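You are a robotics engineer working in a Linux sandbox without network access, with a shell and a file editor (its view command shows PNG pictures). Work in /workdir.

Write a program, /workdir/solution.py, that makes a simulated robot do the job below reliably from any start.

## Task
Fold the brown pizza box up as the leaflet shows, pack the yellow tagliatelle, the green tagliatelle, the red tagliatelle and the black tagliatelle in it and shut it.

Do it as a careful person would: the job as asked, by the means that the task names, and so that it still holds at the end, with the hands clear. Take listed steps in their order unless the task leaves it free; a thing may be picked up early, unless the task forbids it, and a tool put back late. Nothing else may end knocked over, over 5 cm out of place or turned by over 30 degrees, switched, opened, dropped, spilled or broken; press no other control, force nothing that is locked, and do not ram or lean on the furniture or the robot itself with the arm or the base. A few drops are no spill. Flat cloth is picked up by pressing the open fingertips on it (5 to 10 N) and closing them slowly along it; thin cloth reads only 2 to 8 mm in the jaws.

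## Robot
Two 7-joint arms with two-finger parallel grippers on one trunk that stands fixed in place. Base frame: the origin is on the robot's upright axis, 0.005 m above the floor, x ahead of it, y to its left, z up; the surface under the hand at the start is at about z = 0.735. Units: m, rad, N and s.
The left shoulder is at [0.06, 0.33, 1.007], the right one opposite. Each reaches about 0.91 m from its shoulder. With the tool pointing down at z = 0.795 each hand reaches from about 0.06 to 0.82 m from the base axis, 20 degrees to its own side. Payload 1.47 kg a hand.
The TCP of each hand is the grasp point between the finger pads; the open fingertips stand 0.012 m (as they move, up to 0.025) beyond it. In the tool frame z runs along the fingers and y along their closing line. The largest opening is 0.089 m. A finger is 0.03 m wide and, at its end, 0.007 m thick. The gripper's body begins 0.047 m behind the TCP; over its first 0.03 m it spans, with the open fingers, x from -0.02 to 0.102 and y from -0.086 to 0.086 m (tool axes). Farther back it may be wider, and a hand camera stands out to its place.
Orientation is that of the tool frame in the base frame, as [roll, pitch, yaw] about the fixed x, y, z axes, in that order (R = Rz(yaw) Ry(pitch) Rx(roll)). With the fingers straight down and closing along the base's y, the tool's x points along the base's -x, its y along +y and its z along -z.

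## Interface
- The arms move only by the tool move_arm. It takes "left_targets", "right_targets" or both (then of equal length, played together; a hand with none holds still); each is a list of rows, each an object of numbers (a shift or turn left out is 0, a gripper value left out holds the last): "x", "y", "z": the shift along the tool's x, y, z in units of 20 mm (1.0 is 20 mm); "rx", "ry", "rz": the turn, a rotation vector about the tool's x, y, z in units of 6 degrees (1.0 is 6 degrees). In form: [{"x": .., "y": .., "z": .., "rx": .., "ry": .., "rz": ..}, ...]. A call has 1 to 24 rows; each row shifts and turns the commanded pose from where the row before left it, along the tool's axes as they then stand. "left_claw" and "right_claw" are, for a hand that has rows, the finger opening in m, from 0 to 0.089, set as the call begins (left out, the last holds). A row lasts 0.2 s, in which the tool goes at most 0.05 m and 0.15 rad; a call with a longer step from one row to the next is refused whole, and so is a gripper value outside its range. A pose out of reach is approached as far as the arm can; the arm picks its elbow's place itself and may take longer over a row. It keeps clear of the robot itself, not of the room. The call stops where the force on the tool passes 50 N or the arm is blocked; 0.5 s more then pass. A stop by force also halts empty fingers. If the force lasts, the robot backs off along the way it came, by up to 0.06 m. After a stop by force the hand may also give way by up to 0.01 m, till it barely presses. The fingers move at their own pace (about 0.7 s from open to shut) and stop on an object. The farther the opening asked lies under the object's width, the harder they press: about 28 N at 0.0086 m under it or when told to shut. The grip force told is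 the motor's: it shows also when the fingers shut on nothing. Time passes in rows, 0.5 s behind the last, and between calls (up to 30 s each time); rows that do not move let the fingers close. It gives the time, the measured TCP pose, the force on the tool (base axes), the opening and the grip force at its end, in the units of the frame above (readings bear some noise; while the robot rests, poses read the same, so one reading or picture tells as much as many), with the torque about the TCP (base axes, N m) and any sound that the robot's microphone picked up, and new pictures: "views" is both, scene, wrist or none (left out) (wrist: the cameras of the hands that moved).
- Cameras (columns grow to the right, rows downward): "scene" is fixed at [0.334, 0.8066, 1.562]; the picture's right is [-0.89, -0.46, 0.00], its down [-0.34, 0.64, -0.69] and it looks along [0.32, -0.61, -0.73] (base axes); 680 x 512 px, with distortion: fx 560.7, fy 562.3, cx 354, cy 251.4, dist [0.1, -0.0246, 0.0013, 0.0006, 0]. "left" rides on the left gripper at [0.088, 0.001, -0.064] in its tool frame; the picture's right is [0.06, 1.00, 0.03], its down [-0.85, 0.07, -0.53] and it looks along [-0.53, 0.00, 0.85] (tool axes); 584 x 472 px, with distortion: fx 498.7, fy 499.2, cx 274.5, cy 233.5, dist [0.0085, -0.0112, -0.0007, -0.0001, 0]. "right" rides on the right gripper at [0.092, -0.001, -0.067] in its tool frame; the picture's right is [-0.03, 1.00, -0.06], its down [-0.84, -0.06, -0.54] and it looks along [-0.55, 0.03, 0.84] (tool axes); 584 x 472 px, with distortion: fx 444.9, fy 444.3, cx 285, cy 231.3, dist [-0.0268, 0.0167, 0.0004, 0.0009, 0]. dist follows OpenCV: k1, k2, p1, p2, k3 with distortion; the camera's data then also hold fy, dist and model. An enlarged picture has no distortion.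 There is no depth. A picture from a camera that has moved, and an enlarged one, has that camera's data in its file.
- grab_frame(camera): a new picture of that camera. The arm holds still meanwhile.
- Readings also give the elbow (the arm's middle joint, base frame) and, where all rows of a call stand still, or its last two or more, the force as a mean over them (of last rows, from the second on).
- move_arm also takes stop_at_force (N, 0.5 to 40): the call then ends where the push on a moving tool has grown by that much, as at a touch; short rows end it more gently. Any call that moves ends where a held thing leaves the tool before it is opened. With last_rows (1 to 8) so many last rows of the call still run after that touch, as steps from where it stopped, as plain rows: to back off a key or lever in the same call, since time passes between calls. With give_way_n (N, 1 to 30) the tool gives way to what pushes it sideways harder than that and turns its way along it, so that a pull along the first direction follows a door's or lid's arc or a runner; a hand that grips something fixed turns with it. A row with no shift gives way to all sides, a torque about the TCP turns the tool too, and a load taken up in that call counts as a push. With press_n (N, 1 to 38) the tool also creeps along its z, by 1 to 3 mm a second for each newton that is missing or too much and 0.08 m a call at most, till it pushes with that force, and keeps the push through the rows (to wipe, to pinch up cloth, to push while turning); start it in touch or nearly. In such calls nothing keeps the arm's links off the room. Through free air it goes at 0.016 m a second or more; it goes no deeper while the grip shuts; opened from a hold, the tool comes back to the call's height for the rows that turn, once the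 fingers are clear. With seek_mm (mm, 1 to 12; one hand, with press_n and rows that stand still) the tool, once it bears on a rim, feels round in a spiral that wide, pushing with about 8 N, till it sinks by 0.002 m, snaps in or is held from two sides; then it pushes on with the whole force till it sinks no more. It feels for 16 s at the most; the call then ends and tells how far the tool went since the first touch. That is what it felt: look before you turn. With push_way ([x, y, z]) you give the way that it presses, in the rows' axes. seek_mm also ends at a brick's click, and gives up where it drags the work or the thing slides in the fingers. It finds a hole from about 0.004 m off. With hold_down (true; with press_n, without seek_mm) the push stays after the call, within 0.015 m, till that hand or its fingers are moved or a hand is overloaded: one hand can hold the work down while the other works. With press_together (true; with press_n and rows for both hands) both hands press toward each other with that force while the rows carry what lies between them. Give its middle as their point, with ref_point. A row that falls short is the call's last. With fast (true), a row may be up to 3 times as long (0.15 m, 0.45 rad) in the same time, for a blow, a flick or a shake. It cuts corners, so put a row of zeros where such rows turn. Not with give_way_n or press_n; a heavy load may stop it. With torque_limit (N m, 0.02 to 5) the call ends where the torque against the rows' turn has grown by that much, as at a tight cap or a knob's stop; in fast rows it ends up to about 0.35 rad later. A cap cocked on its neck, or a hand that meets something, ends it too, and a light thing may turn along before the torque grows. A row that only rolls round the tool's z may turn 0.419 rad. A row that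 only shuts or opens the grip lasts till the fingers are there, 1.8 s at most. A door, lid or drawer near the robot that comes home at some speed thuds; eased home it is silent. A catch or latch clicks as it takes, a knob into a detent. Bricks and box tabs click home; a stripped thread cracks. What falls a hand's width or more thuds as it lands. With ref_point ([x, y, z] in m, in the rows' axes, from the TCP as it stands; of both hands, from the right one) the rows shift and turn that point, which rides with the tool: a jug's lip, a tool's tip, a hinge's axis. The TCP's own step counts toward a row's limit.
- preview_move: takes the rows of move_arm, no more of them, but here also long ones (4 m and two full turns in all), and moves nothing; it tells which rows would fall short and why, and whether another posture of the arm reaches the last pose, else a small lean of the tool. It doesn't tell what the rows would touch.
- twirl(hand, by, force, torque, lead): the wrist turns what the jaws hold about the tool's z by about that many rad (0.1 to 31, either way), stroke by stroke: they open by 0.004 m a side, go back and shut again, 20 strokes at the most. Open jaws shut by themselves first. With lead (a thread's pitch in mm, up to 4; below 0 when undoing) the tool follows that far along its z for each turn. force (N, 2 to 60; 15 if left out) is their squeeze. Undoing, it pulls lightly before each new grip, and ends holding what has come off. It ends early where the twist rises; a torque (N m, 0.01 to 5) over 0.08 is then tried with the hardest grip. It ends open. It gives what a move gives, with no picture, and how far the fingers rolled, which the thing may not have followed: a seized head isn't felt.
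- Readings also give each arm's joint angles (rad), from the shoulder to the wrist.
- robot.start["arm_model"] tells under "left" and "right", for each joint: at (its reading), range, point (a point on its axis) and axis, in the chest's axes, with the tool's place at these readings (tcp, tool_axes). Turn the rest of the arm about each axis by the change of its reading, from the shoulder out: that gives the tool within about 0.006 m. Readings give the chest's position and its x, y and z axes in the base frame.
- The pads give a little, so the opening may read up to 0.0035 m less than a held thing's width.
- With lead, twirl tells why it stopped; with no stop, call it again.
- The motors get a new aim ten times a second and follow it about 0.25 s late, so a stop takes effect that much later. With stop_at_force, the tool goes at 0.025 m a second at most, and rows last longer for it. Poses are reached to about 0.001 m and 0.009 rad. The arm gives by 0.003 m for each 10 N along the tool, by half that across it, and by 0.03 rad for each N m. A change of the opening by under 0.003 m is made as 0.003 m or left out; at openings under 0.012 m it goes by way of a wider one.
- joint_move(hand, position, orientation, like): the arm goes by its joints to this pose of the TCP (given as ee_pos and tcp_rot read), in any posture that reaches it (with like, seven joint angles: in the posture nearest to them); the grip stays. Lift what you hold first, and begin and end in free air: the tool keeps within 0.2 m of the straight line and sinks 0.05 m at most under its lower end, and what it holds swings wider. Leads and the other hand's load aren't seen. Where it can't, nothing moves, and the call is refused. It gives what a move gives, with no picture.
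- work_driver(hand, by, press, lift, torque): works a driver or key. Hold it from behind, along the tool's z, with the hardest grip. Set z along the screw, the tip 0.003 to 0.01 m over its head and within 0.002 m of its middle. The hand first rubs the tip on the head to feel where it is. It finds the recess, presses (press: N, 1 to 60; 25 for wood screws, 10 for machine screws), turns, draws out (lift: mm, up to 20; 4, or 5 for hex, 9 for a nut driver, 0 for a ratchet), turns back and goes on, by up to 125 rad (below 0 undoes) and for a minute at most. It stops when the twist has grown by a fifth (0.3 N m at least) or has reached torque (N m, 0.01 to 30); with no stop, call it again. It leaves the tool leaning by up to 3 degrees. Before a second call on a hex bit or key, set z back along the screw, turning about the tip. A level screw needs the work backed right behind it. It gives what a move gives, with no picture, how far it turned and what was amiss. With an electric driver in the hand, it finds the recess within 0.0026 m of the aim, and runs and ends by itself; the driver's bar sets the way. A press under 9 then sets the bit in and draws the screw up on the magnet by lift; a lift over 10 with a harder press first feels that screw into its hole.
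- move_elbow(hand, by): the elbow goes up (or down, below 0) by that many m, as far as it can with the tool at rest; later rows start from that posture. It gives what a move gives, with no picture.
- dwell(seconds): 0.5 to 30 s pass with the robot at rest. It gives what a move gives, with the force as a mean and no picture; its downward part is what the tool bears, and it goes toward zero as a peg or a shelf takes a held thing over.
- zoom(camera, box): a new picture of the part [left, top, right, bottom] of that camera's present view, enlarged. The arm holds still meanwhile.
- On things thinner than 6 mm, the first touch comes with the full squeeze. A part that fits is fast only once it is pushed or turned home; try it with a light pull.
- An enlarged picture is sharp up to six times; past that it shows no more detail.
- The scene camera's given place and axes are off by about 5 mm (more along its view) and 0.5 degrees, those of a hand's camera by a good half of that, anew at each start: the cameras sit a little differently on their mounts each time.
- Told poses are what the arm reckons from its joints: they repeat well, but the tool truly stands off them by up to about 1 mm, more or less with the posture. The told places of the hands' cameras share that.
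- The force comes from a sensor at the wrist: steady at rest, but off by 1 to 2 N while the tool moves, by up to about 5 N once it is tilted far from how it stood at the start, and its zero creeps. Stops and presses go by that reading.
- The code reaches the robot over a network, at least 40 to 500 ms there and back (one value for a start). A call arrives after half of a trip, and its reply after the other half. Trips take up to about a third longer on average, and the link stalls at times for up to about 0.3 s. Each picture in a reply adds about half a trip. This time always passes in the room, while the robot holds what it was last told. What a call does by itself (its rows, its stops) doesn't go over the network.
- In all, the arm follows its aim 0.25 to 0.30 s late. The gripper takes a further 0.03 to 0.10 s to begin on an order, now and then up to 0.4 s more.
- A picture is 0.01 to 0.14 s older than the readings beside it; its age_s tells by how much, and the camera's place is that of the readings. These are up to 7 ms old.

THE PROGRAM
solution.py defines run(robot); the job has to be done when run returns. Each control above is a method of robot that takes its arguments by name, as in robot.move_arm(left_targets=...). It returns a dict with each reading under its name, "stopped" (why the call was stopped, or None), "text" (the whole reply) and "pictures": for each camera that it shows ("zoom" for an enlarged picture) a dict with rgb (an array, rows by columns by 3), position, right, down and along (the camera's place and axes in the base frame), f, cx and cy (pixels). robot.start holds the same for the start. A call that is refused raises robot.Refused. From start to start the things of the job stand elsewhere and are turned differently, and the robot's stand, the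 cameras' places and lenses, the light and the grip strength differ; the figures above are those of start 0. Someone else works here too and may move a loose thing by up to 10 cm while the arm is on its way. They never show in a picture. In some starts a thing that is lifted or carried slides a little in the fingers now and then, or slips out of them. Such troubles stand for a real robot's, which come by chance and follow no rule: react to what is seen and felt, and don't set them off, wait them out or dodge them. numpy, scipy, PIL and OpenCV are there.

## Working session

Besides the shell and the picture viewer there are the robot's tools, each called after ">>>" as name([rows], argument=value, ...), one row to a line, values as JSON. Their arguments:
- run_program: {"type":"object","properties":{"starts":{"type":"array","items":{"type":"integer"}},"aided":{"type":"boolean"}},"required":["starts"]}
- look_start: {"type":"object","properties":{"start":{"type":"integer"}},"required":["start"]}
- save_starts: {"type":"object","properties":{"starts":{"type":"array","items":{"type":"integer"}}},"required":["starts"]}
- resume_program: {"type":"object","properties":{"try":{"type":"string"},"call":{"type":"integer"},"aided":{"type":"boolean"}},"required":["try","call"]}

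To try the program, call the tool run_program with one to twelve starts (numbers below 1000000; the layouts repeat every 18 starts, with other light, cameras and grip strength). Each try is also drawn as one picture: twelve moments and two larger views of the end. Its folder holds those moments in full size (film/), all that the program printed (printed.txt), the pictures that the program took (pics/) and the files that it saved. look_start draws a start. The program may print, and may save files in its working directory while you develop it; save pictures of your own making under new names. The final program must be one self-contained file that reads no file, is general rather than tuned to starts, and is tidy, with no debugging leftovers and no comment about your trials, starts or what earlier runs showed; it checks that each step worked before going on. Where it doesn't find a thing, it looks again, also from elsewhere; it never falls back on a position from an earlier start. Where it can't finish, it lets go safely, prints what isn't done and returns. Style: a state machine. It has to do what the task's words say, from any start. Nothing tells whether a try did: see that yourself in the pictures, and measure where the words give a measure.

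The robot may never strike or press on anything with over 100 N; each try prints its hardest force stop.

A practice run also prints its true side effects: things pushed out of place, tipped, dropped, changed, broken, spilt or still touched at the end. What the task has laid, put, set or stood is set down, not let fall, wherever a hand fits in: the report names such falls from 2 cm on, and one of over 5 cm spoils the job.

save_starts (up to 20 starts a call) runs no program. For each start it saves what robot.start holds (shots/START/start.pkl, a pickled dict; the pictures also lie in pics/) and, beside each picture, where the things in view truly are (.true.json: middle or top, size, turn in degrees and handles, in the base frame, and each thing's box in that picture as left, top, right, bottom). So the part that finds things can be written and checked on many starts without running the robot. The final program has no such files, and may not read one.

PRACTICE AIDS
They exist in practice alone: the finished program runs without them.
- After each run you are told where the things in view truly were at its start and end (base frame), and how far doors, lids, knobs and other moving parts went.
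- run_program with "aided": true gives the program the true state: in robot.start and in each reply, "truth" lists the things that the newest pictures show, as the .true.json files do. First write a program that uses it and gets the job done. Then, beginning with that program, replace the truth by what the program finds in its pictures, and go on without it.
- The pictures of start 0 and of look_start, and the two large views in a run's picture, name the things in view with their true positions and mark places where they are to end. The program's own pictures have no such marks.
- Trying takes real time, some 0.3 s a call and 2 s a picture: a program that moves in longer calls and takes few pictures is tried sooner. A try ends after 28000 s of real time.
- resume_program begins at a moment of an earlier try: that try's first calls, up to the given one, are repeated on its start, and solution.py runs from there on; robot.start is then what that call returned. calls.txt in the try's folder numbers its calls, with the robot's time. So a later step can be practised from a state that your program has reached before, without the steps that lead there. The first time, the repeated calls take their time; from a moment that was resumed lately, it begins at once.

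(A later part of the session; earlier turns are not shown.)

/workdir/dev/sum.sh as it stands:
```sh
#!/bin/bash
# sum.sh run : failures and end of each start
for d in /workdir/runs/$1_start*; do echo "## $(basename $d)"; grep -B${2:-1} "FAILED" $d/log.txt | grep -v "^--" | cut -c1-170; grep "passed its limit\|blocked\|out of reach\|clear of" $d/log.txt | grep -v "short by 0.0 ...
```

```bash
cd /workdir && dev/sum.sh 053 2
```

```text
## 053_start10
140 t318 borne r(26.6 -86.4 23.4) F(2.1 -0.4 34.4) w9.2 lF(0 1 0) err(4.8 -3.2)-0.5 B=-0 I=118 T=62 
142 t323 off r(22.1 -89.6 82.4) F(0.2 -2.5 0.0) w25.6 err(3.2 -15.5)-2.5 tilt8 B=8 F=83 I=82 LBe=83 T=42 
FAILED they did not click
153 t342 vee r(3.6 -65.0 52.2) F(-4.2 4.1 30.0) w42.0 err(4.5 25.0)-1.5 B=0 F=64 I=101 LFe=98 Ls=91 RFe=96 Rs=91 T=19 
154 t343 low r(4.0 -64.5 52.3) F(-8.9 -4.8 36.3) w42.0 
FAILED the inner wall did not come down
171 t378 vee r(3.2 -65.4 51.9) F(-6.4 2.0 29.3) w42.8 err(2.2 23.1)-0.5 F=65 I=101 LFe=101 Ls=91 RFe=99 Rs=91 T=19 
172 t379 low r(4.5 -64.0 51.9) F(-6.6 -2.3 33.9) w42.8 err(2.4 23.8)0.5 LFe=106 RFe=104 
FAILED the inner wall did not come down
213 t458 borne r(26.0 -89.6 25.2) F(2.6 -3.1 35.9) w51.6 err(3.0 8.8)0.5 B=-0 F=48 LFe=89 Ls=90 RFe=87 Rs=90 
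215 t463 off r(18.6 -82.3 84.7) F(4.1 6.3 -9.9) w51.6 lF(-5 -2 22) err(-1.2 7.2)-1.5 tilt19 B=19 F=36 LFe=86 Ls=84 RFe=83 Rs=84 T=31 
FAILED they did not click
   ! 125 stopped in row 3 (right hand): the force on the tool passed its limit at 51 N 
   ! 133 stopped in row 3 (right hand): the force on the tool passed its limit at 50 N 
   ! 206 stopped in row 3 (right hand): the force on the tool passed its limit at 51 N 
END roll the inner wall over real579 box(558 233 7
## 053_start13
   ! 191 left: row 20 (row 20: the arm is stretched; short by 0.007 m and 0.0 rad)
END done real708 box(515 186 743)2 F=90 I=93 LFe=9
## 053_start3
END done real740 box(557 -16 743)4 F=90 I=92 LFe=9
## 053_start5
END done real726 box(475 81 743)3 F=90 I=98 LFe=90
## 053_start6
END done real790 box(442 111 738)2 F=90 I=92 LFe=9
## 053_start8
END done real784 box(515 48 736)3 F=90 I=93 LFe=90
```

```bash
cd /workdir && wc -l src/* && ls dev runs | head -100
```

```text
   64 src/a_head.py
  236 src/b_arms.py
  238 src/c_eyes.py
  154 src/d_work.py
  396 src/e_job.py
  167 src/f_pack.py
   65 src/g_run.py
 1320 total
dev:
b_arms_old.py
calls.sh
e1.py
e2.py
e3.py
e4.py
ed.py
final.py
hooks.py
lg.sh
lib0.py
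mk.py
mk.sh
mont.py
r.py
r_close.py
r_die.py
r_survey.py
rim.py
sum.sh
vis.py

runs:
002_start4
003_start4
004_start13
005_start5
006_start5
007_start5
008_start5
009_start5
010_start5
011_start5
012_start4
013_start4
014_start5
015_start5
016_start5
017_start5
018_start5
019_start5
020_start5
021_start5
022_start5
023_start5
024_start5
025_start5
026_start5
027_start5
028_start5
029_start5
030_start5
031_start5
032_start5
033_start0
033_start1
033_start2
033_start3
033_start4
033_start5
033_start6
033_start7
033_start8
035_start11
035_start4
035_start7
036_start4
036_start7
037_start7
038_start7
039_start7
040_start7
041_start7
042_start7
043_start7
044_start7
045_start7
046_start7
047_start7
048_start0
048_start1
048_start11
048_start4
049_start4
050_start4
051_start0
051_start1
051_start11
051_start4
052_start0
052_start11
052_start2
052_start4
053_start10
053_start13
053_start3
053_start5
053_start6
053_start8
```

```bash
cd /workdir && cat src/a_head.py src/b_arms.py
```

```text
"""Fold the pizza box as its leaflet shows, pack the four tagliatelle nests in it and shut it.

Lengths are in millimetres and angles in degrees. The box's frame has its origin on the table under
the middle of the bottom panel, y toward the lid and z up.
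"""
import re
from collections import Counter, namedtuple
from functools import partial

import cv2
import numpy as np
from scipy import ndimage
from scipy.optimize import least_squares
from scipy.spatial.transform import Rotation

X, Y, Z = np.eye(3)


class Failed(Exception):
    """A step that did not work."""


def vec(*values):
    return np.array(values, float)


def unit(v):
    return v / np.linalg.norm(v)


def cos(angle):
    return np.cos(np.radians(angle))


def sin(angle):
    return np.sin(np.radians(angle))


def bearing(x, y):
    return np.degrees(np.arctan2(y, x))


def turn(axis, angle):
    return Rotation.from_rotvec(unit(np.asarray(axis, float)) * np.radians(angle)).as_matrix()


def span(start, end, step):
    """Values from start (left out) to end, at most step apart."""
    return np.linspace(start, end, max(1, int(np.ceil(abs(end - start) / step))) + 1)[1:]


class Frame:
    """A place and heading on the table."""

    def __init__(self, origin, yaw):
        self.origin, self.yaw, self.axes = np.array(origin, float), yaw, turn(Z, yaw)

    def world(self, points):
        return np.asarray(points, float) @ self.axes.T + self.origin

    def local(self, points):
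        return (np.asarray(points, float) - self.origin) @ self.axes


# ---------------------------------------------------------------- the hands

SHOULDERS = {"left": vec(60, 330, 1007), "right": vec(60, -330, 1007)}
LEFT_ELBOW_OUT = [-1.2, 1.0, 1.0, 1.8, 0.0, 1.2, -0.3]
WRIST_REACH = 628.0
WIDE_OPEN = 89.0
HALF_FINGER, TIP_THICKNESS, BACK_THICKNESS = 16.0, 6.3, 14.0
CAMERA_PLACE, CAMERA_AXIS = vec(90, 0, -65), vec(-0.53, 0, 0.85)


def finger_length(opening):
    """How far the fingertips stand beyond the TCP; they swing on links 55 mm long."""
    return np.sqrt(55.0 ** 2 - (opening / 2 - 9.0) ** 2) - 30.0


def downward(yaw, lean=0.0, toward=-X):
    """The tool pointing down, turned by yaw, with the wrist leaning toward a level direction."""
    return turn(np.cross(Z, toward), lean) @ turn(Z, yaw) @ np.diag([-1.0, 1.0, -1.0])


def pointing(along, camera_side):
    return np.column_stack([camera_side, np.cross(along, camera_side), along])


def tip_droop(axes, opening=0.0):
    """How far the lowest corner of the fingertips lies under their middle."""
    return HALF_FINGER * abs(axes[2, 0]) + (opening / 2 + TIP_THICKNESS) * abs(axes[2, 1])


def hull(opening, margin):
    """Points on the fingers, their links, the gripper's body and its camera, from the fingertips in tool axes."""
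    pad = opening / 2
    slices = ((3, -16, 16, pad + 2), (12, -16, 16, pad + 14), (48, -16, 16, pad + 24), (72, -20, 20, pad + 42),
              (75, 20, 105, 25), (105, 20, 105, 25), (110, -58, 38, 50), (150, -58, 38, 50))  # behind, x range, half y
    return np.array([(x, side * (half + margin), -behind) for behind, low, high, half in slices
                     for x in np.linspace(low - margin, high + margin, 5) for side in (1, -1, 0)[:2 if behind < 75 else 3]])


class Link:
    """The robot and its latest readings."""

    def __init__(self, robot):
        self.robot, self.reading = robot, robot.start
        self.clicks = 0

    def play(self, paths, **options):
        """Leads the hands together along their paths of TCP poses; gives the reason if they were stopped."""
        while any(paths.values()):
            count = min(24, max(map(len, paths.values())))
            rows = {f"{hand.name}_targets": [hand.row(*path[k]) if k < len(path) else {} for k in range(count)]
                    for hand, path in paths.items()}
            self.reading = self.robot.move_arm(**rows, **options)
            self.clicks += self.reading["text"].count("click")
            stopped = self.reading["stopped"]
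            if stopped:
                for hand in paths:
                    hand.trust_reading()
                if "left the tool" not in stopped or any(hand.carrying for hand in paths):
                    return stopped
                row = re.search(r"in row (\d+)", self.reading["text"])
                count = int(row[1]) if row else count
            paths = {hand: hand.subdivide(path[count:]) for hand, path in paths.items()}
        return None


class Hand:
    """One gripper, moved by the point between its fingertips."""

    def __init__(self, link, name):
        self.link, self.name, self.camera = link, name, Camera()
        self.opening = self.width
        self.loaded = self.carrying = False
        self.aim, self.aim_axes = self.tcp, self.axes

    def read(self, key):
        return np.array(self.link.reading[f"{self.name}_{key}"], float)

    @property
    def tcp(self):
        return self.read("ee_pos") * 1000

    @property
    def axes(self):
        return Rotation.from_euler("xyz", self.read("tcp_rot")).as_matrix()

    @property
    def width(self):
        return float(self.read("gripper_width")) * 1000

    @property
    def tip(self):
        return self.tcp + self.axes[:, 2] * finger_length(self.width)

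    @property
    def aim_tip(self):
        return self.aim + self.aim_axes[:, 2] * finger_length(self.opening)

    @property
    def force(self):
        return self.read("mean force" if f"{self.name}_mean force" in self.link.reading else "force")

    @property
    def squeeze(self):
        return float(self.read("grasp_force"))

    def view(self):
        return View(self.link.robot.grab_frame(camera=self.name)["pictures"][self.name], self.camera)

    def homeward(self, point):
        """The level way from a point to the shoulder."""
        return (SHOULDERS[self.name] - point) * [1, 1, 0]

    def heading(self, point):
        return bearing(*-self.homeward(point)[:2])

    def wrist_distance(self, tip, axes):
        """How far the wrist joint is from the shoulder with the shut fingertips at this pose."""
        along = axes[:, 2]
        rest = SHOULDERS[self.name] - (tip - 272.0 * along)
        return np.hypot(rest @ along, np.linalg.norm(rest - (rest @ along) * along) - 76.0)

    def wrist_turn(self, tip, axes):
        """The tool's yaw, counted so that the camera never passes the shoulder, where the last joint ends."""
        middle = self.heading(tip) + (160 if self.name == "left" else -160)
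        return (bearing(axes[1, 1] - axes[0, 0], -axes[0, 1] - axes[1, 0]) - middle + 180) % 360 + middle - 180

    def least_lean(self, tips, yaw, toward):
        """The least lean with which all these points are in reach."""
        return next((lean for lean in range(0, 50, 2)
                     if all(self.wrist_distance(tip, downward(yaw, lean, toward)) < WRIST_REACH for tip in tips)), 50)

    def trust_reading(self, share=1.0):
        """Draws the pose that the rows start from toward the measured one; for an unloaded hand."""
        error = Rotation.from_matrix(self.aim_axes.T @ self.axes).as_rotvec()
        self.aim = self.aim + share * (self.tcp - self.aim)
        self.aim_axes = self.aim_axes @ Rotation.from_rotvec(share * error).as_matrix()
        self.loaded = False

    def subdivide(self, targets, step=45.0):
        """These TCP poses, with as many between them as the rows' limits ask for."""
        path = [(self.aim, self.aim_axes)]
        for place, axes in targets:
            start, start_axes = path[-1]
            rotation = Rotation.from_matrix(start_axes.T @ axes).as_rotvec()
            rows = max(1, np.linalg.norm(place - start) / step - 1e-6, np.linalg.norm(rotation) / 0.14 - 1e-6)
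            path += [(start + k * (place - start), start_axes @ Rotation.from_rotvec(k * rotation).as_matrix())
                     for k in span(0, 1, 1 / rows)]
        return path[1:]

    def path(self, poses, step=45.0):
        return self.subdivide([(tip - axes[:, 2] * finger_length(self.opening), axes) for tip, axes in poses], step)

    def row(self, place, axes):
        rotation = Rotation.from_matrix(self.aim_axes.T @ axes).as_rotvec()
        values = [*(self.aim_axes.T @ (place - self.aim) / 20), *(np.degrees(rotation) / 6)]
        self.aim, self.aim_axes = place, axes
        return dict(zip(("x", "y", "z", "rx", "ry", "rz"), map(float, values)))

    def follow(self, poses, opening=None, step=45.0, rest=0, **options):
        """Moves through (tip, axes) poses, then rests for some rows; gives the reason if it was stopped."""
        if opening is not None:
            self.opening = opening
            options[f"{self.name}_claw"] = float(opening) / 1000
        path = self.path(poses, step)
        return self.link.play({self: path + (path[-1:] or [(self.aim, self.aim_axes)]) * rest}, **options)

    def travel(self, poses, opening=None, **options):
        """Moves through poses that end in free air, easing into the last; gives how far that one was missed."""
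        (before, _), (tip, axes) = [(self.aim_tip, None), *poses][-2:]
        short = tip + (before - tip) * 6 / max(12, np.linalg.norm(before - tip))
        if self.follow([*poses[:-1], (short, axes), (tip, axes)], opening, **options):
            raise Failed(f"the {self.name} hand was stopped on its way")
        missed = np.linalg.norm(self.tcp - self.aim)
        self.trust_reading(1.0 if self.loaded or missed > 2 else 0.5)
        return missed

    def shifted(self, *shifts):
        return [(self.aim_tip + shift, self.aim_axes) for shift in shifts]

    def grip(self, opening):
        self.follow([], opening, rest=1)
        return self.width

    def roll_for(self, tip, axes):
        """Rolls the tool about its own axis till it is turned as in this pose."""
        angle = self.wrist_turn(tip, axes) - self.wrist_turn(self.aim_tip, self.aim_axes)
        self.link.play({self: [(self.aim, self.aim_axes @ turn(Z, -part)) for part in span(0, angle, 23)]})
        self.trust_reading()

    def go(self, tip, axes, level, opening=None):
        """Goes to a pose in free air: up to a level, across, and down."""
        here = self.aim_tip
        poses = self.shifted((level - here[2]) * Z) if here[2] < level - 3 else []
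        if abs(self.wrist_turn(tip, axes) - self.wrist_turn(here, self.aim_axes)) > 70:
            if poses:
                self.travel(poses)
            self.roll_for(tip, axes)
            poses = []
        if self.travel(poses + [(vec(*tip[:2], max(level, tip[2])), axes), (tip, axes)], opening) > 2:
            self.travel([(tip, axes)])

    def swing(self, tip, axes, posture):
        """Goes by the joints to a pose in free air, with the arm as near to a posture as it can be."""
        self.link.reading = self.link.robot.joint_move(
            hand=self.name, position=((tip - axes[:, 2] * finger_length(self.opening)) / 1000).tolist(),
            orientation=Rotation.from_matrix(axes).as_euler("xyz").tolist(), like=posture)
        self.trust_reading()

    def feel(self, shift, force=3.0, step=2.0):
        """Creeps by the shift till the tool touches something; tells whether it did."""
        return bool(self.follow(self.shifted(shift), step=step, stop_at_force=force))

    def press(self, direction, force, rows, poses=(), **options):
        """Pushes with a force, or with what the outstretched arm can give, through the poses and some rows more."""
        most = np.interp(np.linalg.norm(self.homeward(self.tip)), [620, 700, 790, 840], [38, 34, 28, 24])
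        way = [float(value) for value in self.aim_axes.T @ unit(direction)]
        stopped = self.follow(poses, rest=rows, press_n=float(min(force, most)), push_way=way, **options)
        self.loaded = True
        return stopped

    def bearing_down(self):
        """The way to push so that the arm, as it gives, bears straight down."""
        return unit(0.35 * unit(self.homeward(self.tip)) - Z)

    def bear_down(self, force, rows=10):
        """Lands gently on what is under the tool, then pushes down on it and keeps pushing."""
        if force > 15 and self.force[2] < 6:
            self.press(self.bearing_down(), 11, 6, hold_down=True)
        return self.press(self.bearing_down(), force, rows, hold_down=True)

    def lift_off(self, height=45.0):
        """Ends a downward push and rises."""
        back = -self.bearing_down() * min(27, 0.75 * np.linalg.norm(self.force))
        self.travel(self.shifted(back, back + height * Z), step=20)
```

```bash
cd /workdir && cat src/c_eyes.py src/d_work.py
```

```text
# ---------------------------------------------------------------- the box's pattern

CARD = 3.0
SIDE_HINGE, SIDE_HEIGHT = 81.5, 53.5
FRONT_HINGE, TOP_HINGE, FRONT_EDGE = -86.5, -140.0, -199.0
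BACK_HINGE, WALL_HEIGHT, LID_LENGTH = vec(0, 86.5, 1.5), 53.0, 164.0
WING_HINGE = 77.0
TABLE_HEIGHT = 735.0


def lid_axes(angle):
    """The ways along a panel raised by this angle behind the tray, and out of its inner face."""
    return vec(0, cos(angle), sin(angle)), vec(0, -sin(angle), cos(angle))


def edge_marks(height, *lines):
    """Points with outward normals along lines that run counterclockwise, and their mirror images."""
    marks = []
    for line in lines:
        for start, end in zip(np.array(line[:-1], float), np.array(line[1:], float)):
            length, way = np.linalg.norm(end - start), unit(end - start)
            for run in np.linspace(5, length - 5, int(length / 6)):
                marks.append([[*(start + run * way), height], [way[1], -way[0], 0]])
    return np.concatenate([marks, np.array(marks) * [-1, 1, 1]])


FRONT_MARKS = edge_marks(CARD, [(0, -199), (28, -199)], [(29, -201.6), (61, -201.6)], [(76, -199), (79, -147)])
SIDE_MARKS = edge_marks(CARD, [(88, -143.3), (123, -143.3), (133, -123), (133, -86)], [(135, -84), (135, 84)],
                        [(133, 86), (133, 123), (123, 143), (100, 143)])
LID_MARKS = edge_marks(CARD, [(104, 163), (113, 177), (122.3, 195), (122.3, 279), (78, 296.3)],
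                       [(72.4, 303.3), (60.8, 347.8), (0, 347.8)])
BLANK_MARKS = np.concatenate([FRONT_MARKS, SIDE_MARKS, LID_MARKS])
RIM_MARKS = edge_marks(56.0, [(0, -88), (80, -88)], [(83, -80), (83, 80)])


# ---------------------------------------------------------------- seeing

class Camera:
    """What is learnt about a hand's camera: how it sits off its told place, and how it sees the table."""

    SPREAD = vec(3, 3, 3, 0.3, 0.3, 0.3, 0.005)  # shift, turn, focal length

    def __init__(self):
        self.correction = np.zeros(len(self.SPREAD))
        self.table_tint = None


class View:
    """A picture, with its colours taken relative to the table's."""

    def __init__(self, picture, camera):
        self.picture, self.camera = picture, camera
        self.told_axes = np.column_stack([picture[key] for key in ("right", "down", "along")])
        self.told_place = np.array(picture["position"]) * 1000
        rgb = picture["rgb"].astype(np.float32)
        self.sharp = cv2.GaussianBlur(rgb[..., 0], (0, 0), 0.7)
        level = np.log(cv2.GaussianBlur(rgb, (0, 0), 1.2) + 6)
        tint, light = level[..., ::2] - level[..., 1:2], level[..., 1]
        lit = light > np.percentile(light, 85) - 0.7
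        if camera.table_tint is None:
            greenest = lit & (tint[..., 0] < np.percentile(tint[lit, 0], 10) + 0.08)
            camera.table_tint = np.median(tint[greenest], axis=0)
        self.red, self.blue = np.moveaxis(tint - camera.table_tint, -1, 0)
        plain = (abs(self.red) < 0.11) & (abs(self.blue) < 0.16)
        self.light = light - np.median(light[plain & lit] if (plain & lit).sum() > 2000 else light[lit])
        self.table = plain & (self.light > -0.6)
        self.card = (self.red > 0.17) & (self.red < 0.7) & (abs(self.blue + 0.14) < 0.2) & (self.light > -0.45)
        dark, _ = ndimage.label(ndimage.binary_opening(self.light < -0.45, iterations=3))
        self.shown = ~ndimage.binary_dilation((dark > 0) & np.isin(dark, dark[-2]), iterations=4)

    def by_hue(self):
        """This view, telling card from table by hue alone: for walls in shade, seen against the table."""
        red, green, _ = np.moveaxis(self.picture["rgb"].astype(np.float32), -1, 0)
        self.sharp = 3 * cv2.GaussianBlur(red - green * np.exp(self.camera.table_tint[0]), (0, 0), 0.7)
        self.card, self.table = (self.red > 0.17) & (self.red < 0.8) & (self.light > -1.3), self.red < 0.12
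        return self

    @property
    def place(self):
        return self.told_place + self.told_axes @ self.camera.correction[:3]

    def project(self, points):
        axes = self.told_axes @ Rotation.from_rotvec(np.radians(self.camera.correction[3:6])).as_matrix()
        seen = (points - self.place) @ axes
        x, y = (np.clip(seen[..., k] / np.maximum(seen[..., 2], 1), -1.2, 1.2) for k in (0, 1))
        k1, k2, p1, p2, k3 = self.picture["dist"]
        r2 = x * x + y * y
        radial = 1 + self.camera.correction[6] + r2 * (k1 + r2 * (k2 + r2 * k3))
        column = self.picture["f"] * (x * radial + 2 * p1 * x * y + p2 * (r2 + 2 * x * x)) + self.picture["cx"]
        row = self.picture["fy"] * (y * radial + 2 * p2 * x * y + p1 * (r2 + 2 * y * y)) + self.picture["cy"]
        return np.stack([column, row], -1)

    @staticmethod
    def sample(image, pixels):
        return ndimage.map_coordinates(image.astype(np.float32), [pixels[..., 1], pixels[..., 0]], order=1)

    def at(self, image, points):
        return self.sample(image, self.project(points))

    def contrast(self, points, normals, gap):
        """How well card lies inside these marks and table outside them; along the last axis but one."""
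        image = self.card.astype(np.float32) - self.table
        return (self.at(image, points - gap * normals) - self.at(image, points + gap * normals)).mean(-1) / 2

    def edges(self, points, normals, reach):
        """Seeks the card's edge across each mark: which are found, at which pixels, and their normals."""
        pixels = self.project(points)
        along = self.project(points + np.cross(Z, normals)) - pixels
        along /= np.linalg.norm(along, axis=1, keepdims=True) + 1e-9
        across = along[:, ::-1] * [1, -1]
        across *= np.sign(((self.project(points + normals) - pixels) * across).sum(1, keepdims=True))
        steps = np.arange(-reach, reach + 0.1, 0.25)
        line = pixels[:, None] + steps[:, None] * across[:, None]
        profile = sum(self.sample(self.sharp, line + k * along[:, None]) for k in range(-2, 3))
        fall = -ndimage.gaussian_filter1d(profile, 2.0, order=1, mode="nearest")
        gap = (3.0 + 2.0 * self.picture["f"] / np.linalg.norm(points - self.place, axis=1))[:, None, None]
        fall *= self.sample(self.card, line - 3 * across[:, None]) > 0.5
        fall *= self.sample(self.card, line + gap * across[:, None]) < 0.5
        found = fall.max(1) > 6
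        return found, (pixels + steps[fall.argmax(1), None] * across)[found], across[found]


def search_box(views, marks, guess, shift, twist):
    """The best place for the marks within a shift and a twist of the guess."""
    while shift > 8:
        step = shift / 12
        shifts = np.mgrid[-12:13, -12:13, 0:1].reshape(3, -1).T * step
        yaws = guess.yaw + np.linspace(-twist, twist, 2 * int(np.ceil(twist / step * 3)) + 1)
        scores = []
        for yaw in yaws:
            frame = Frame(guess.origin, yaw)
            points, normals = frame.world(marks[::3, 0]) + shifts[:, None], marks[::3, 1] @ frame.axes.T
            scores.append(sum(view.contrast(points, normals, max(step, 4)) for view in views))
        row, column = np.unravel_index(np.argmax(scores), np.shape(scores))
        guess, shift, twist = Frame(guess.origin + shifts[column], yaws[row]), shift / 5, min(twist, step / 2)
    return guess


def fit_box(views, marks, guess, cameras=(), free_height=False):
    """Fits the marks to the edges in the views, and with them the cameras' corrections if any are named.

    Gives the frame and how many marks bear it out in its weakest direction.
    """
    spread = np.tile(Camera.SPREAD, len(cameras))

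    def frame_of(values):
        for camera, correction in zip(cameras, values[4:].reshape(-1, len(Camera.SPREAD))):
            camera.correction = correction
        return Frame([*values[:2], values[2] if free_height else guess.origin[2]], values[3])

    def misses(values):
        points = frame_of(values).world(marks[:, 0])
        return np.concatenate([((view.project(points[found]) - pixels) * across).sum(1)
                               for view, (found, pixels, across) in zip(views, edges)])

    def costs(values):
        miss, scale = misses(values), reach / 5
        damped = np.sign(miss) * scale * np.sqrt(np.log1p((miss / scale) ** 2))
        return np.concatenate([damped, 0.01 * (values[:4] - first[:4]), 1.5 * values[4:] / spread])

    first = values = np.concatenate([guess.origin, [guess.yaw], *(camera.correction for camera in cameras)])
    for reach in (16, 8, 4):
        frame = frame_of(values)
        edges = [view.edges(frame.world(marks[:, 0]), marks[:, 1] @ frame.axes.T, reach) for view in views]
        values = least_squares(costs, values, x_scale="jac", max_nfev=30).x
    normals = np.concatenate([marks[found, 1, :2] for found, _, _ in edges])[abs(misses(values)) < 2]
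    return frame_of(values), np.linalg.eigvalsh(normals.T @ normals)[0]


def find_table_edge(views, height):
    """A frame on the table's near edge, with its x pointing into the table."""
    xs, ys = np.arange(200.0, 700), np.arange(-400.0, 700, 10)
    grid = np.stack([*np.meshgrid(xs, ys), np.full((len(ys), len(xs)), height)], -1)
    points = []
    for view in views:
        for y, table, beyond in zip(ys, view.at(view.table, grid) > 0.5, view.at(view.light < -0.45, grid) > 0.5):
            first = ndimage.binary_opening(table, np.ones(12)).argmax()
            if first > 25 and beyond[first - 25:first - 4].all():
                points.append((xs[first], y))
    x, y = np.reshape(points, (-1, 2)).T
    lines = [abs(x - x0 - slope * (y - y0)) < 4 for x0, y0 in points for slope in np.arange(-0.4, 0.4, 0.01)]
    on_line = max(lines, key=np.sum, default=np.zeros(0))
    if on_line.sum() < 15:
        return None
    slope, offset = np.polyfit(y[on_line], x[on_line], 1)
    return Frame((offset, 0, height), -bearing(1, slope))


def seen_blocked(views, edge, points):
    """Which points some view shows, and none shows against table, card or floor."""
    shown = free = np.zeros(points.shape[:-1], bool)
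    for view in views:
        behind = view.place + (points - view.place) * (view.place[2] - edge.origin[2]) / (view.place[2] - points[..., 2:])
        floor = (edge.local(behind)[..., 0] < 5) & (view.at(view.shown & (view.light < -0.2), points) > 0.5)
        free = free | floor | (view.at(view.table | view.card, points) > 0.5)
        shown = shown | (view.at(view.shown, points) > 0.5)
    return shown & ~free


NEST_COLOURS = {
    "yellow": lambda view: (view.blue < -0.32) & (view.red > 0.17) & (view.red < 0.7),
    "green": lambda view: (view.blue < -0.24) & (view.red < 0.17),
    "red": lambda view: (view.red > 0.55) & (view.blue > -0.4),
    "black": lambda view: (view.light < -0.5) & (view.blue > -0.1) & (view.red > 0.08) & (view.red < 0.5),
}
NEST_HEIGHT = 26.0


def find_nests(view, colour, height):
    """The round patches of a colour and of a nest's size, best first, as (middle, width, likeness)."""
    xs, ys = np.arange(250.0, 1000, 1.5), np.arange(-650.0, 650, 1.5)
    grid = np.stack([*np.meshgrid(xs, ys), np.full((len(ys), len(xs)), height + NEST_HEIGHT / 2)], -1)
    mask = (view.at(NEST_COLOURS[colour](view), grid) > 0.5).astype(np.uint8)
    for operation, size in ((cv2.MORPH_CLOSE, 5), (cv2.MORPH_OPEN, 5)):
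        mask = cv2.morphologyEx(mask, operation, cv2.getStructuringElement(cv2.MORPH_ELLIPSE, (size, size)))
        mask = ndimage.binary_fill_holes(mask).astype(np.uint8)
    labels, _ = ndimage.label(mask)
    nests = []
    for label in np.flatnonzero(abs(np.bincount(labels.ravel()) - 1100) < 600):
        patch = grid[labels == label]
        middle = patch.mean(0)
        sight = (middle - view.place) / (view.place[2] - middle[2]) * [1, 1, 0]
        offsets = (patch - middle) @ np.column_stack([unit(sight), np.cross(Z, unit(sight))])
        width = 4 * offsets[:, 1].std()
        length = width + 0.5 * NEST_HEIGHT * np.linalg.norm(sight)
        inside = (np.linalg.norm(offsets / [length, width], axis=1) < 0.5).sum()
        likeness = inside / (len(patch) + np.pi / 4 * length * width / 1.5 ** 2 - inside)
        if 40 < width < 63 and likeness > 0.82:
            nests.append((middle, width, likeness))
    return sorted(nests, key=lambda nest: -nest[2])


def find_in_tray(view, colour, box):
    """Where a nest lies in the tray, in the box's frame, or None; walls and neighbours may hide part of it."""
    grid = np.moveaxis(np.mgrid[-72:73:2, -72:73:2, 22:23], 0, -1)[:, :, 0]
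    share = ndimage.gaussian_filter(view.at(NEST_COLOURS[colour](view), box.world(grid)), 7, mode="constant")
    return grid[share > 0.8 * share.max()].mean(0) if share.max() > 0.4 else None

# ---------------------------------------------------------------- handling the box

class Bench:
    """The two hands, what they know of the table and the box, and the moves that several steps share."""

    def __init__(self, robot):
        self.link = Link(robot)
        self.left, self.right = Hand(self.link, "left"), Hand(self.link, "right")
        self.holder = self.edge = None
        self.box = Frame((560, 150, TABLE_HEIGHT), 0.0)
        self.survey_views = []

    @property
    def box(self):
        """Where the box was last seen, shifted as far as the fingers that hold it down have given since."""
        drift = (self.holder.tip - self.anchor) * [1, 1, 0] if self.holder else 0
        return Frame(self.sighted.origin + drift, self.sighted.yaw)

    @box.setter
    def box(self, frame):
        self.sighted, self.anchor = frame, self.holder.tip if self.holder else None

    def pose(self, point, axes):
        return self.box.world(point), self.box.axes @ axes

    def level(self, height):
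        return self.box.origin[2] + height

    def hover(self, hand, point, axes, height, opening=0.0):
        hand.go(*self.pose(point, axes), self.level(height), opening)

    def look(self, hand, target, axes, distance, height=150.0):
        """The view of a point from that far away."""
        tip = target - axes @ (distance * CAMERA_AXIS + CAMERA_PLACE - finger_length(WIDE_OPEN) * Z)
        hand.go(tip, axes, self.level(height), WIDE_OPEN)
        return hand.view()

    def look_at_lid(self, more=0.0):
        target = self.box.world((0, 225, 0))
        return self.look(self.left, target, downward(max(self.left.heading(target) + 22, 10)), 330 + more, 130 + more)

    def look_down(self, hand, target, distance):
        home = hand.homeward(target)
        return self.look(hand, target, downward(bearing(*home[:2]), 30, home), distance, 240)

    def look_into_tray(self, more=0.0):
        return self.look(self.left, *self.pose((-30, -10, 50), downward(270)), 480 + more / 3, 240).by_hue()

    def go_behind_lid(self):
        """Brings the left hand high behind the lid, with all its joints far from their ends."""
        self.left.swing(*self.pose((-20, 370, 270), downward(180, 35, Y)), LEFT_ELBOW_OUT)

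    def locate(self, look, marks):
        """Finds the box anew; where it isn't near its last place, looks from farther off and searches."""
        for more in (0, 60, 120):
            view = look(more)
            guess = search_box([view], marks, self.box, 120, 25) if more else self.box
            box, support = fit_box([view], marks, guess)
            seen(self, 'locate', view, box, marks, support)  #D
            if support >= 12 and view.contrast(box.world(marks[:, 0]), marks[:, 1] @ box.axes.T, 5) > 0.2:
                self.box = box
                return view
        raise Failed("the box was lost from sight")

    def clearance(self, footprint):
        """A function that tells how far this footprint, in some frame, stays from the things on the table."""
        grid = self.edge.world(np.moveaxis(np.mgrid[5:450:4, -450:800:4, 5:6], 0, -1)[:, :, 0])
        blocked = ndimage.binary_opening(seen_blocked(self.survey_views, self.edge, grid), np.ones((3, 3)))
        things = grid[blocked & ~ndimage.binary_erosion(blocked)]

        def gap(frame):
            x, y, _ = frame.local(things).T
            return min(np.hypot(np.maximum(abs(x) - half, 0), y - np.clip(y, front, back)).min(initial=500)
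                       for half, front, back in footprint)
        return gap

    def plan_shift(self, stations, footprint, poses):
        """The frames on the way to the free station at which the hands best reach these poses."""
        gap = self.clearance(footprint)
        least = min(8, gap(self.box) - 1)

        def cost(frame):
            reach = max(hand.wrist_distance(frame.world(point), frame.axes @ axes) for hand, point, axes in poses)
            return (max(reach, 560) + 30 * max(0, 16 - gap(frame)) + abs(frame.yaw - self.edge.yaw)
                    + 0.05 * np.linalg.norm(frame.origin - self.box.origin))

        goal = min(stations, key=cost)
        ways = [[Frame(self.box.origin + k * (goal.origin - self.box.origin) + bow * sin(180 * k) * self.edge.axes @ Y,
                       self.box.yaw + k * (goal.yaw - self.box.yaw)) for k in span(0, 1, 1 / 16)]
                for bow in (0, 15, 30, 50, 80)]
        log('station', fm(self.edge.local(self.box.origin)), round(self.box.yaw - self.edge.yaw), '->', fm(self.edge.local(goal.origin)), round(goal.yaw - self.edge.yaw), 'cost', round(cost(goal)), 'gap', round(gap(goal)))  #D
        return max(ways, key=lambda way: min(least, *map(gap, way)))

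    def is_at(self, frame, distance, angle):
        return np.linalg.norm((frame.origin - self.box.origin)[:2]) < distance and abs(frame.yaw - self.box.yaw) < angle

    def hold(self, hand, place, axes, force, height=100.0):
        """Holds the card down with the shut fingertips; the other hand then lets go."""
        self.hover(hand, vec(*place, CARD + tip_droop(axes) + 4), axes, height)
        if hand.bear_down(force):
            hand.bear_down(0.8 * force)
        note(self, 'hold', hand)  #D
        if hand.force[2] < 0.4 * force:
            raise Failed(f"the {hand.name} hand does not bear on the card")
        self.let_go()
        self.holder, self.anchor = hand, hand.tip

    def holds(self, hand):
        if self.holder and self.holder.force[2] < 9:
            self.let_go()
        return self.holder is hand

    def let_go(self, height=45.0):
        if self.holder:
            self.sighted, hand, self.holder = self.box, self.holder, None
            hand.lift_off(height)

    def withdraw(self, for_good=False):
        """Opens the jaws and backs the hands off the work; one that holds the box down stays for another try."""
        for hand in (self.left, self.right):
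            if hand is self.holder and not for_good or hand.tip[2] > self.level(220):
                continue
            hand.carrying = False
            if hand.squeeze > 1 and hand.width > CARD / 2:
                hand.grip(min(WIDE_OPEN, max(24, hand.width + 9)))
            hand.follow(hand.shifted(-100 * hand.aim_axes[:, 2]), step=20)
            hand.trust_reading()

    def pry(self, hand, hinge, out, length, axes, half, force, angle):
        """Swings a flat panel up by pressing on its edge, far enough for it to stay off the table."""
        self.hover(hand, hinge + (length + half + 5) * out + (6 + tip_droop(axes)) * Z, axes, 70)
        out, zero = self.box.axes @ out, hand.force
        if hand.feel(-18 * Z):
            hand.follow(hand.shifted(min(0, self.level(tip_droop(axes) - 2) - hand.tip[2]) * Z))
        note(self, 'table', hand)  #D
        hand.press(-out, force, 10)
        note(self, 'loaded', hand)  #D

        def way(a):
            return cos(a) * out + sin(a) * Z

        for stage in ((0, 1, 0.45), (1, 2, 1.9), (2, 3, 3)):
            start, end, push = angle / 3 * vec(*stage)
            arc = hand.shifted(*(length * (way(a) - way(start)) for a in span(start, end, 3)))
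            stopped = hand.press(-way(push), force, 0, arc)
            lifted = stage[1] == 3 or not stopped and (hand.force - zero) @ way(end) > 3
            note(self, 'pry', hand)  #D
            if not lifted:
                break
        hand.travel(hand.shifted(24 * way(angle), 14 * way(angle) + 32 * out), step=15)
        note(self, 'off', hand)  #D
        return lifted
```

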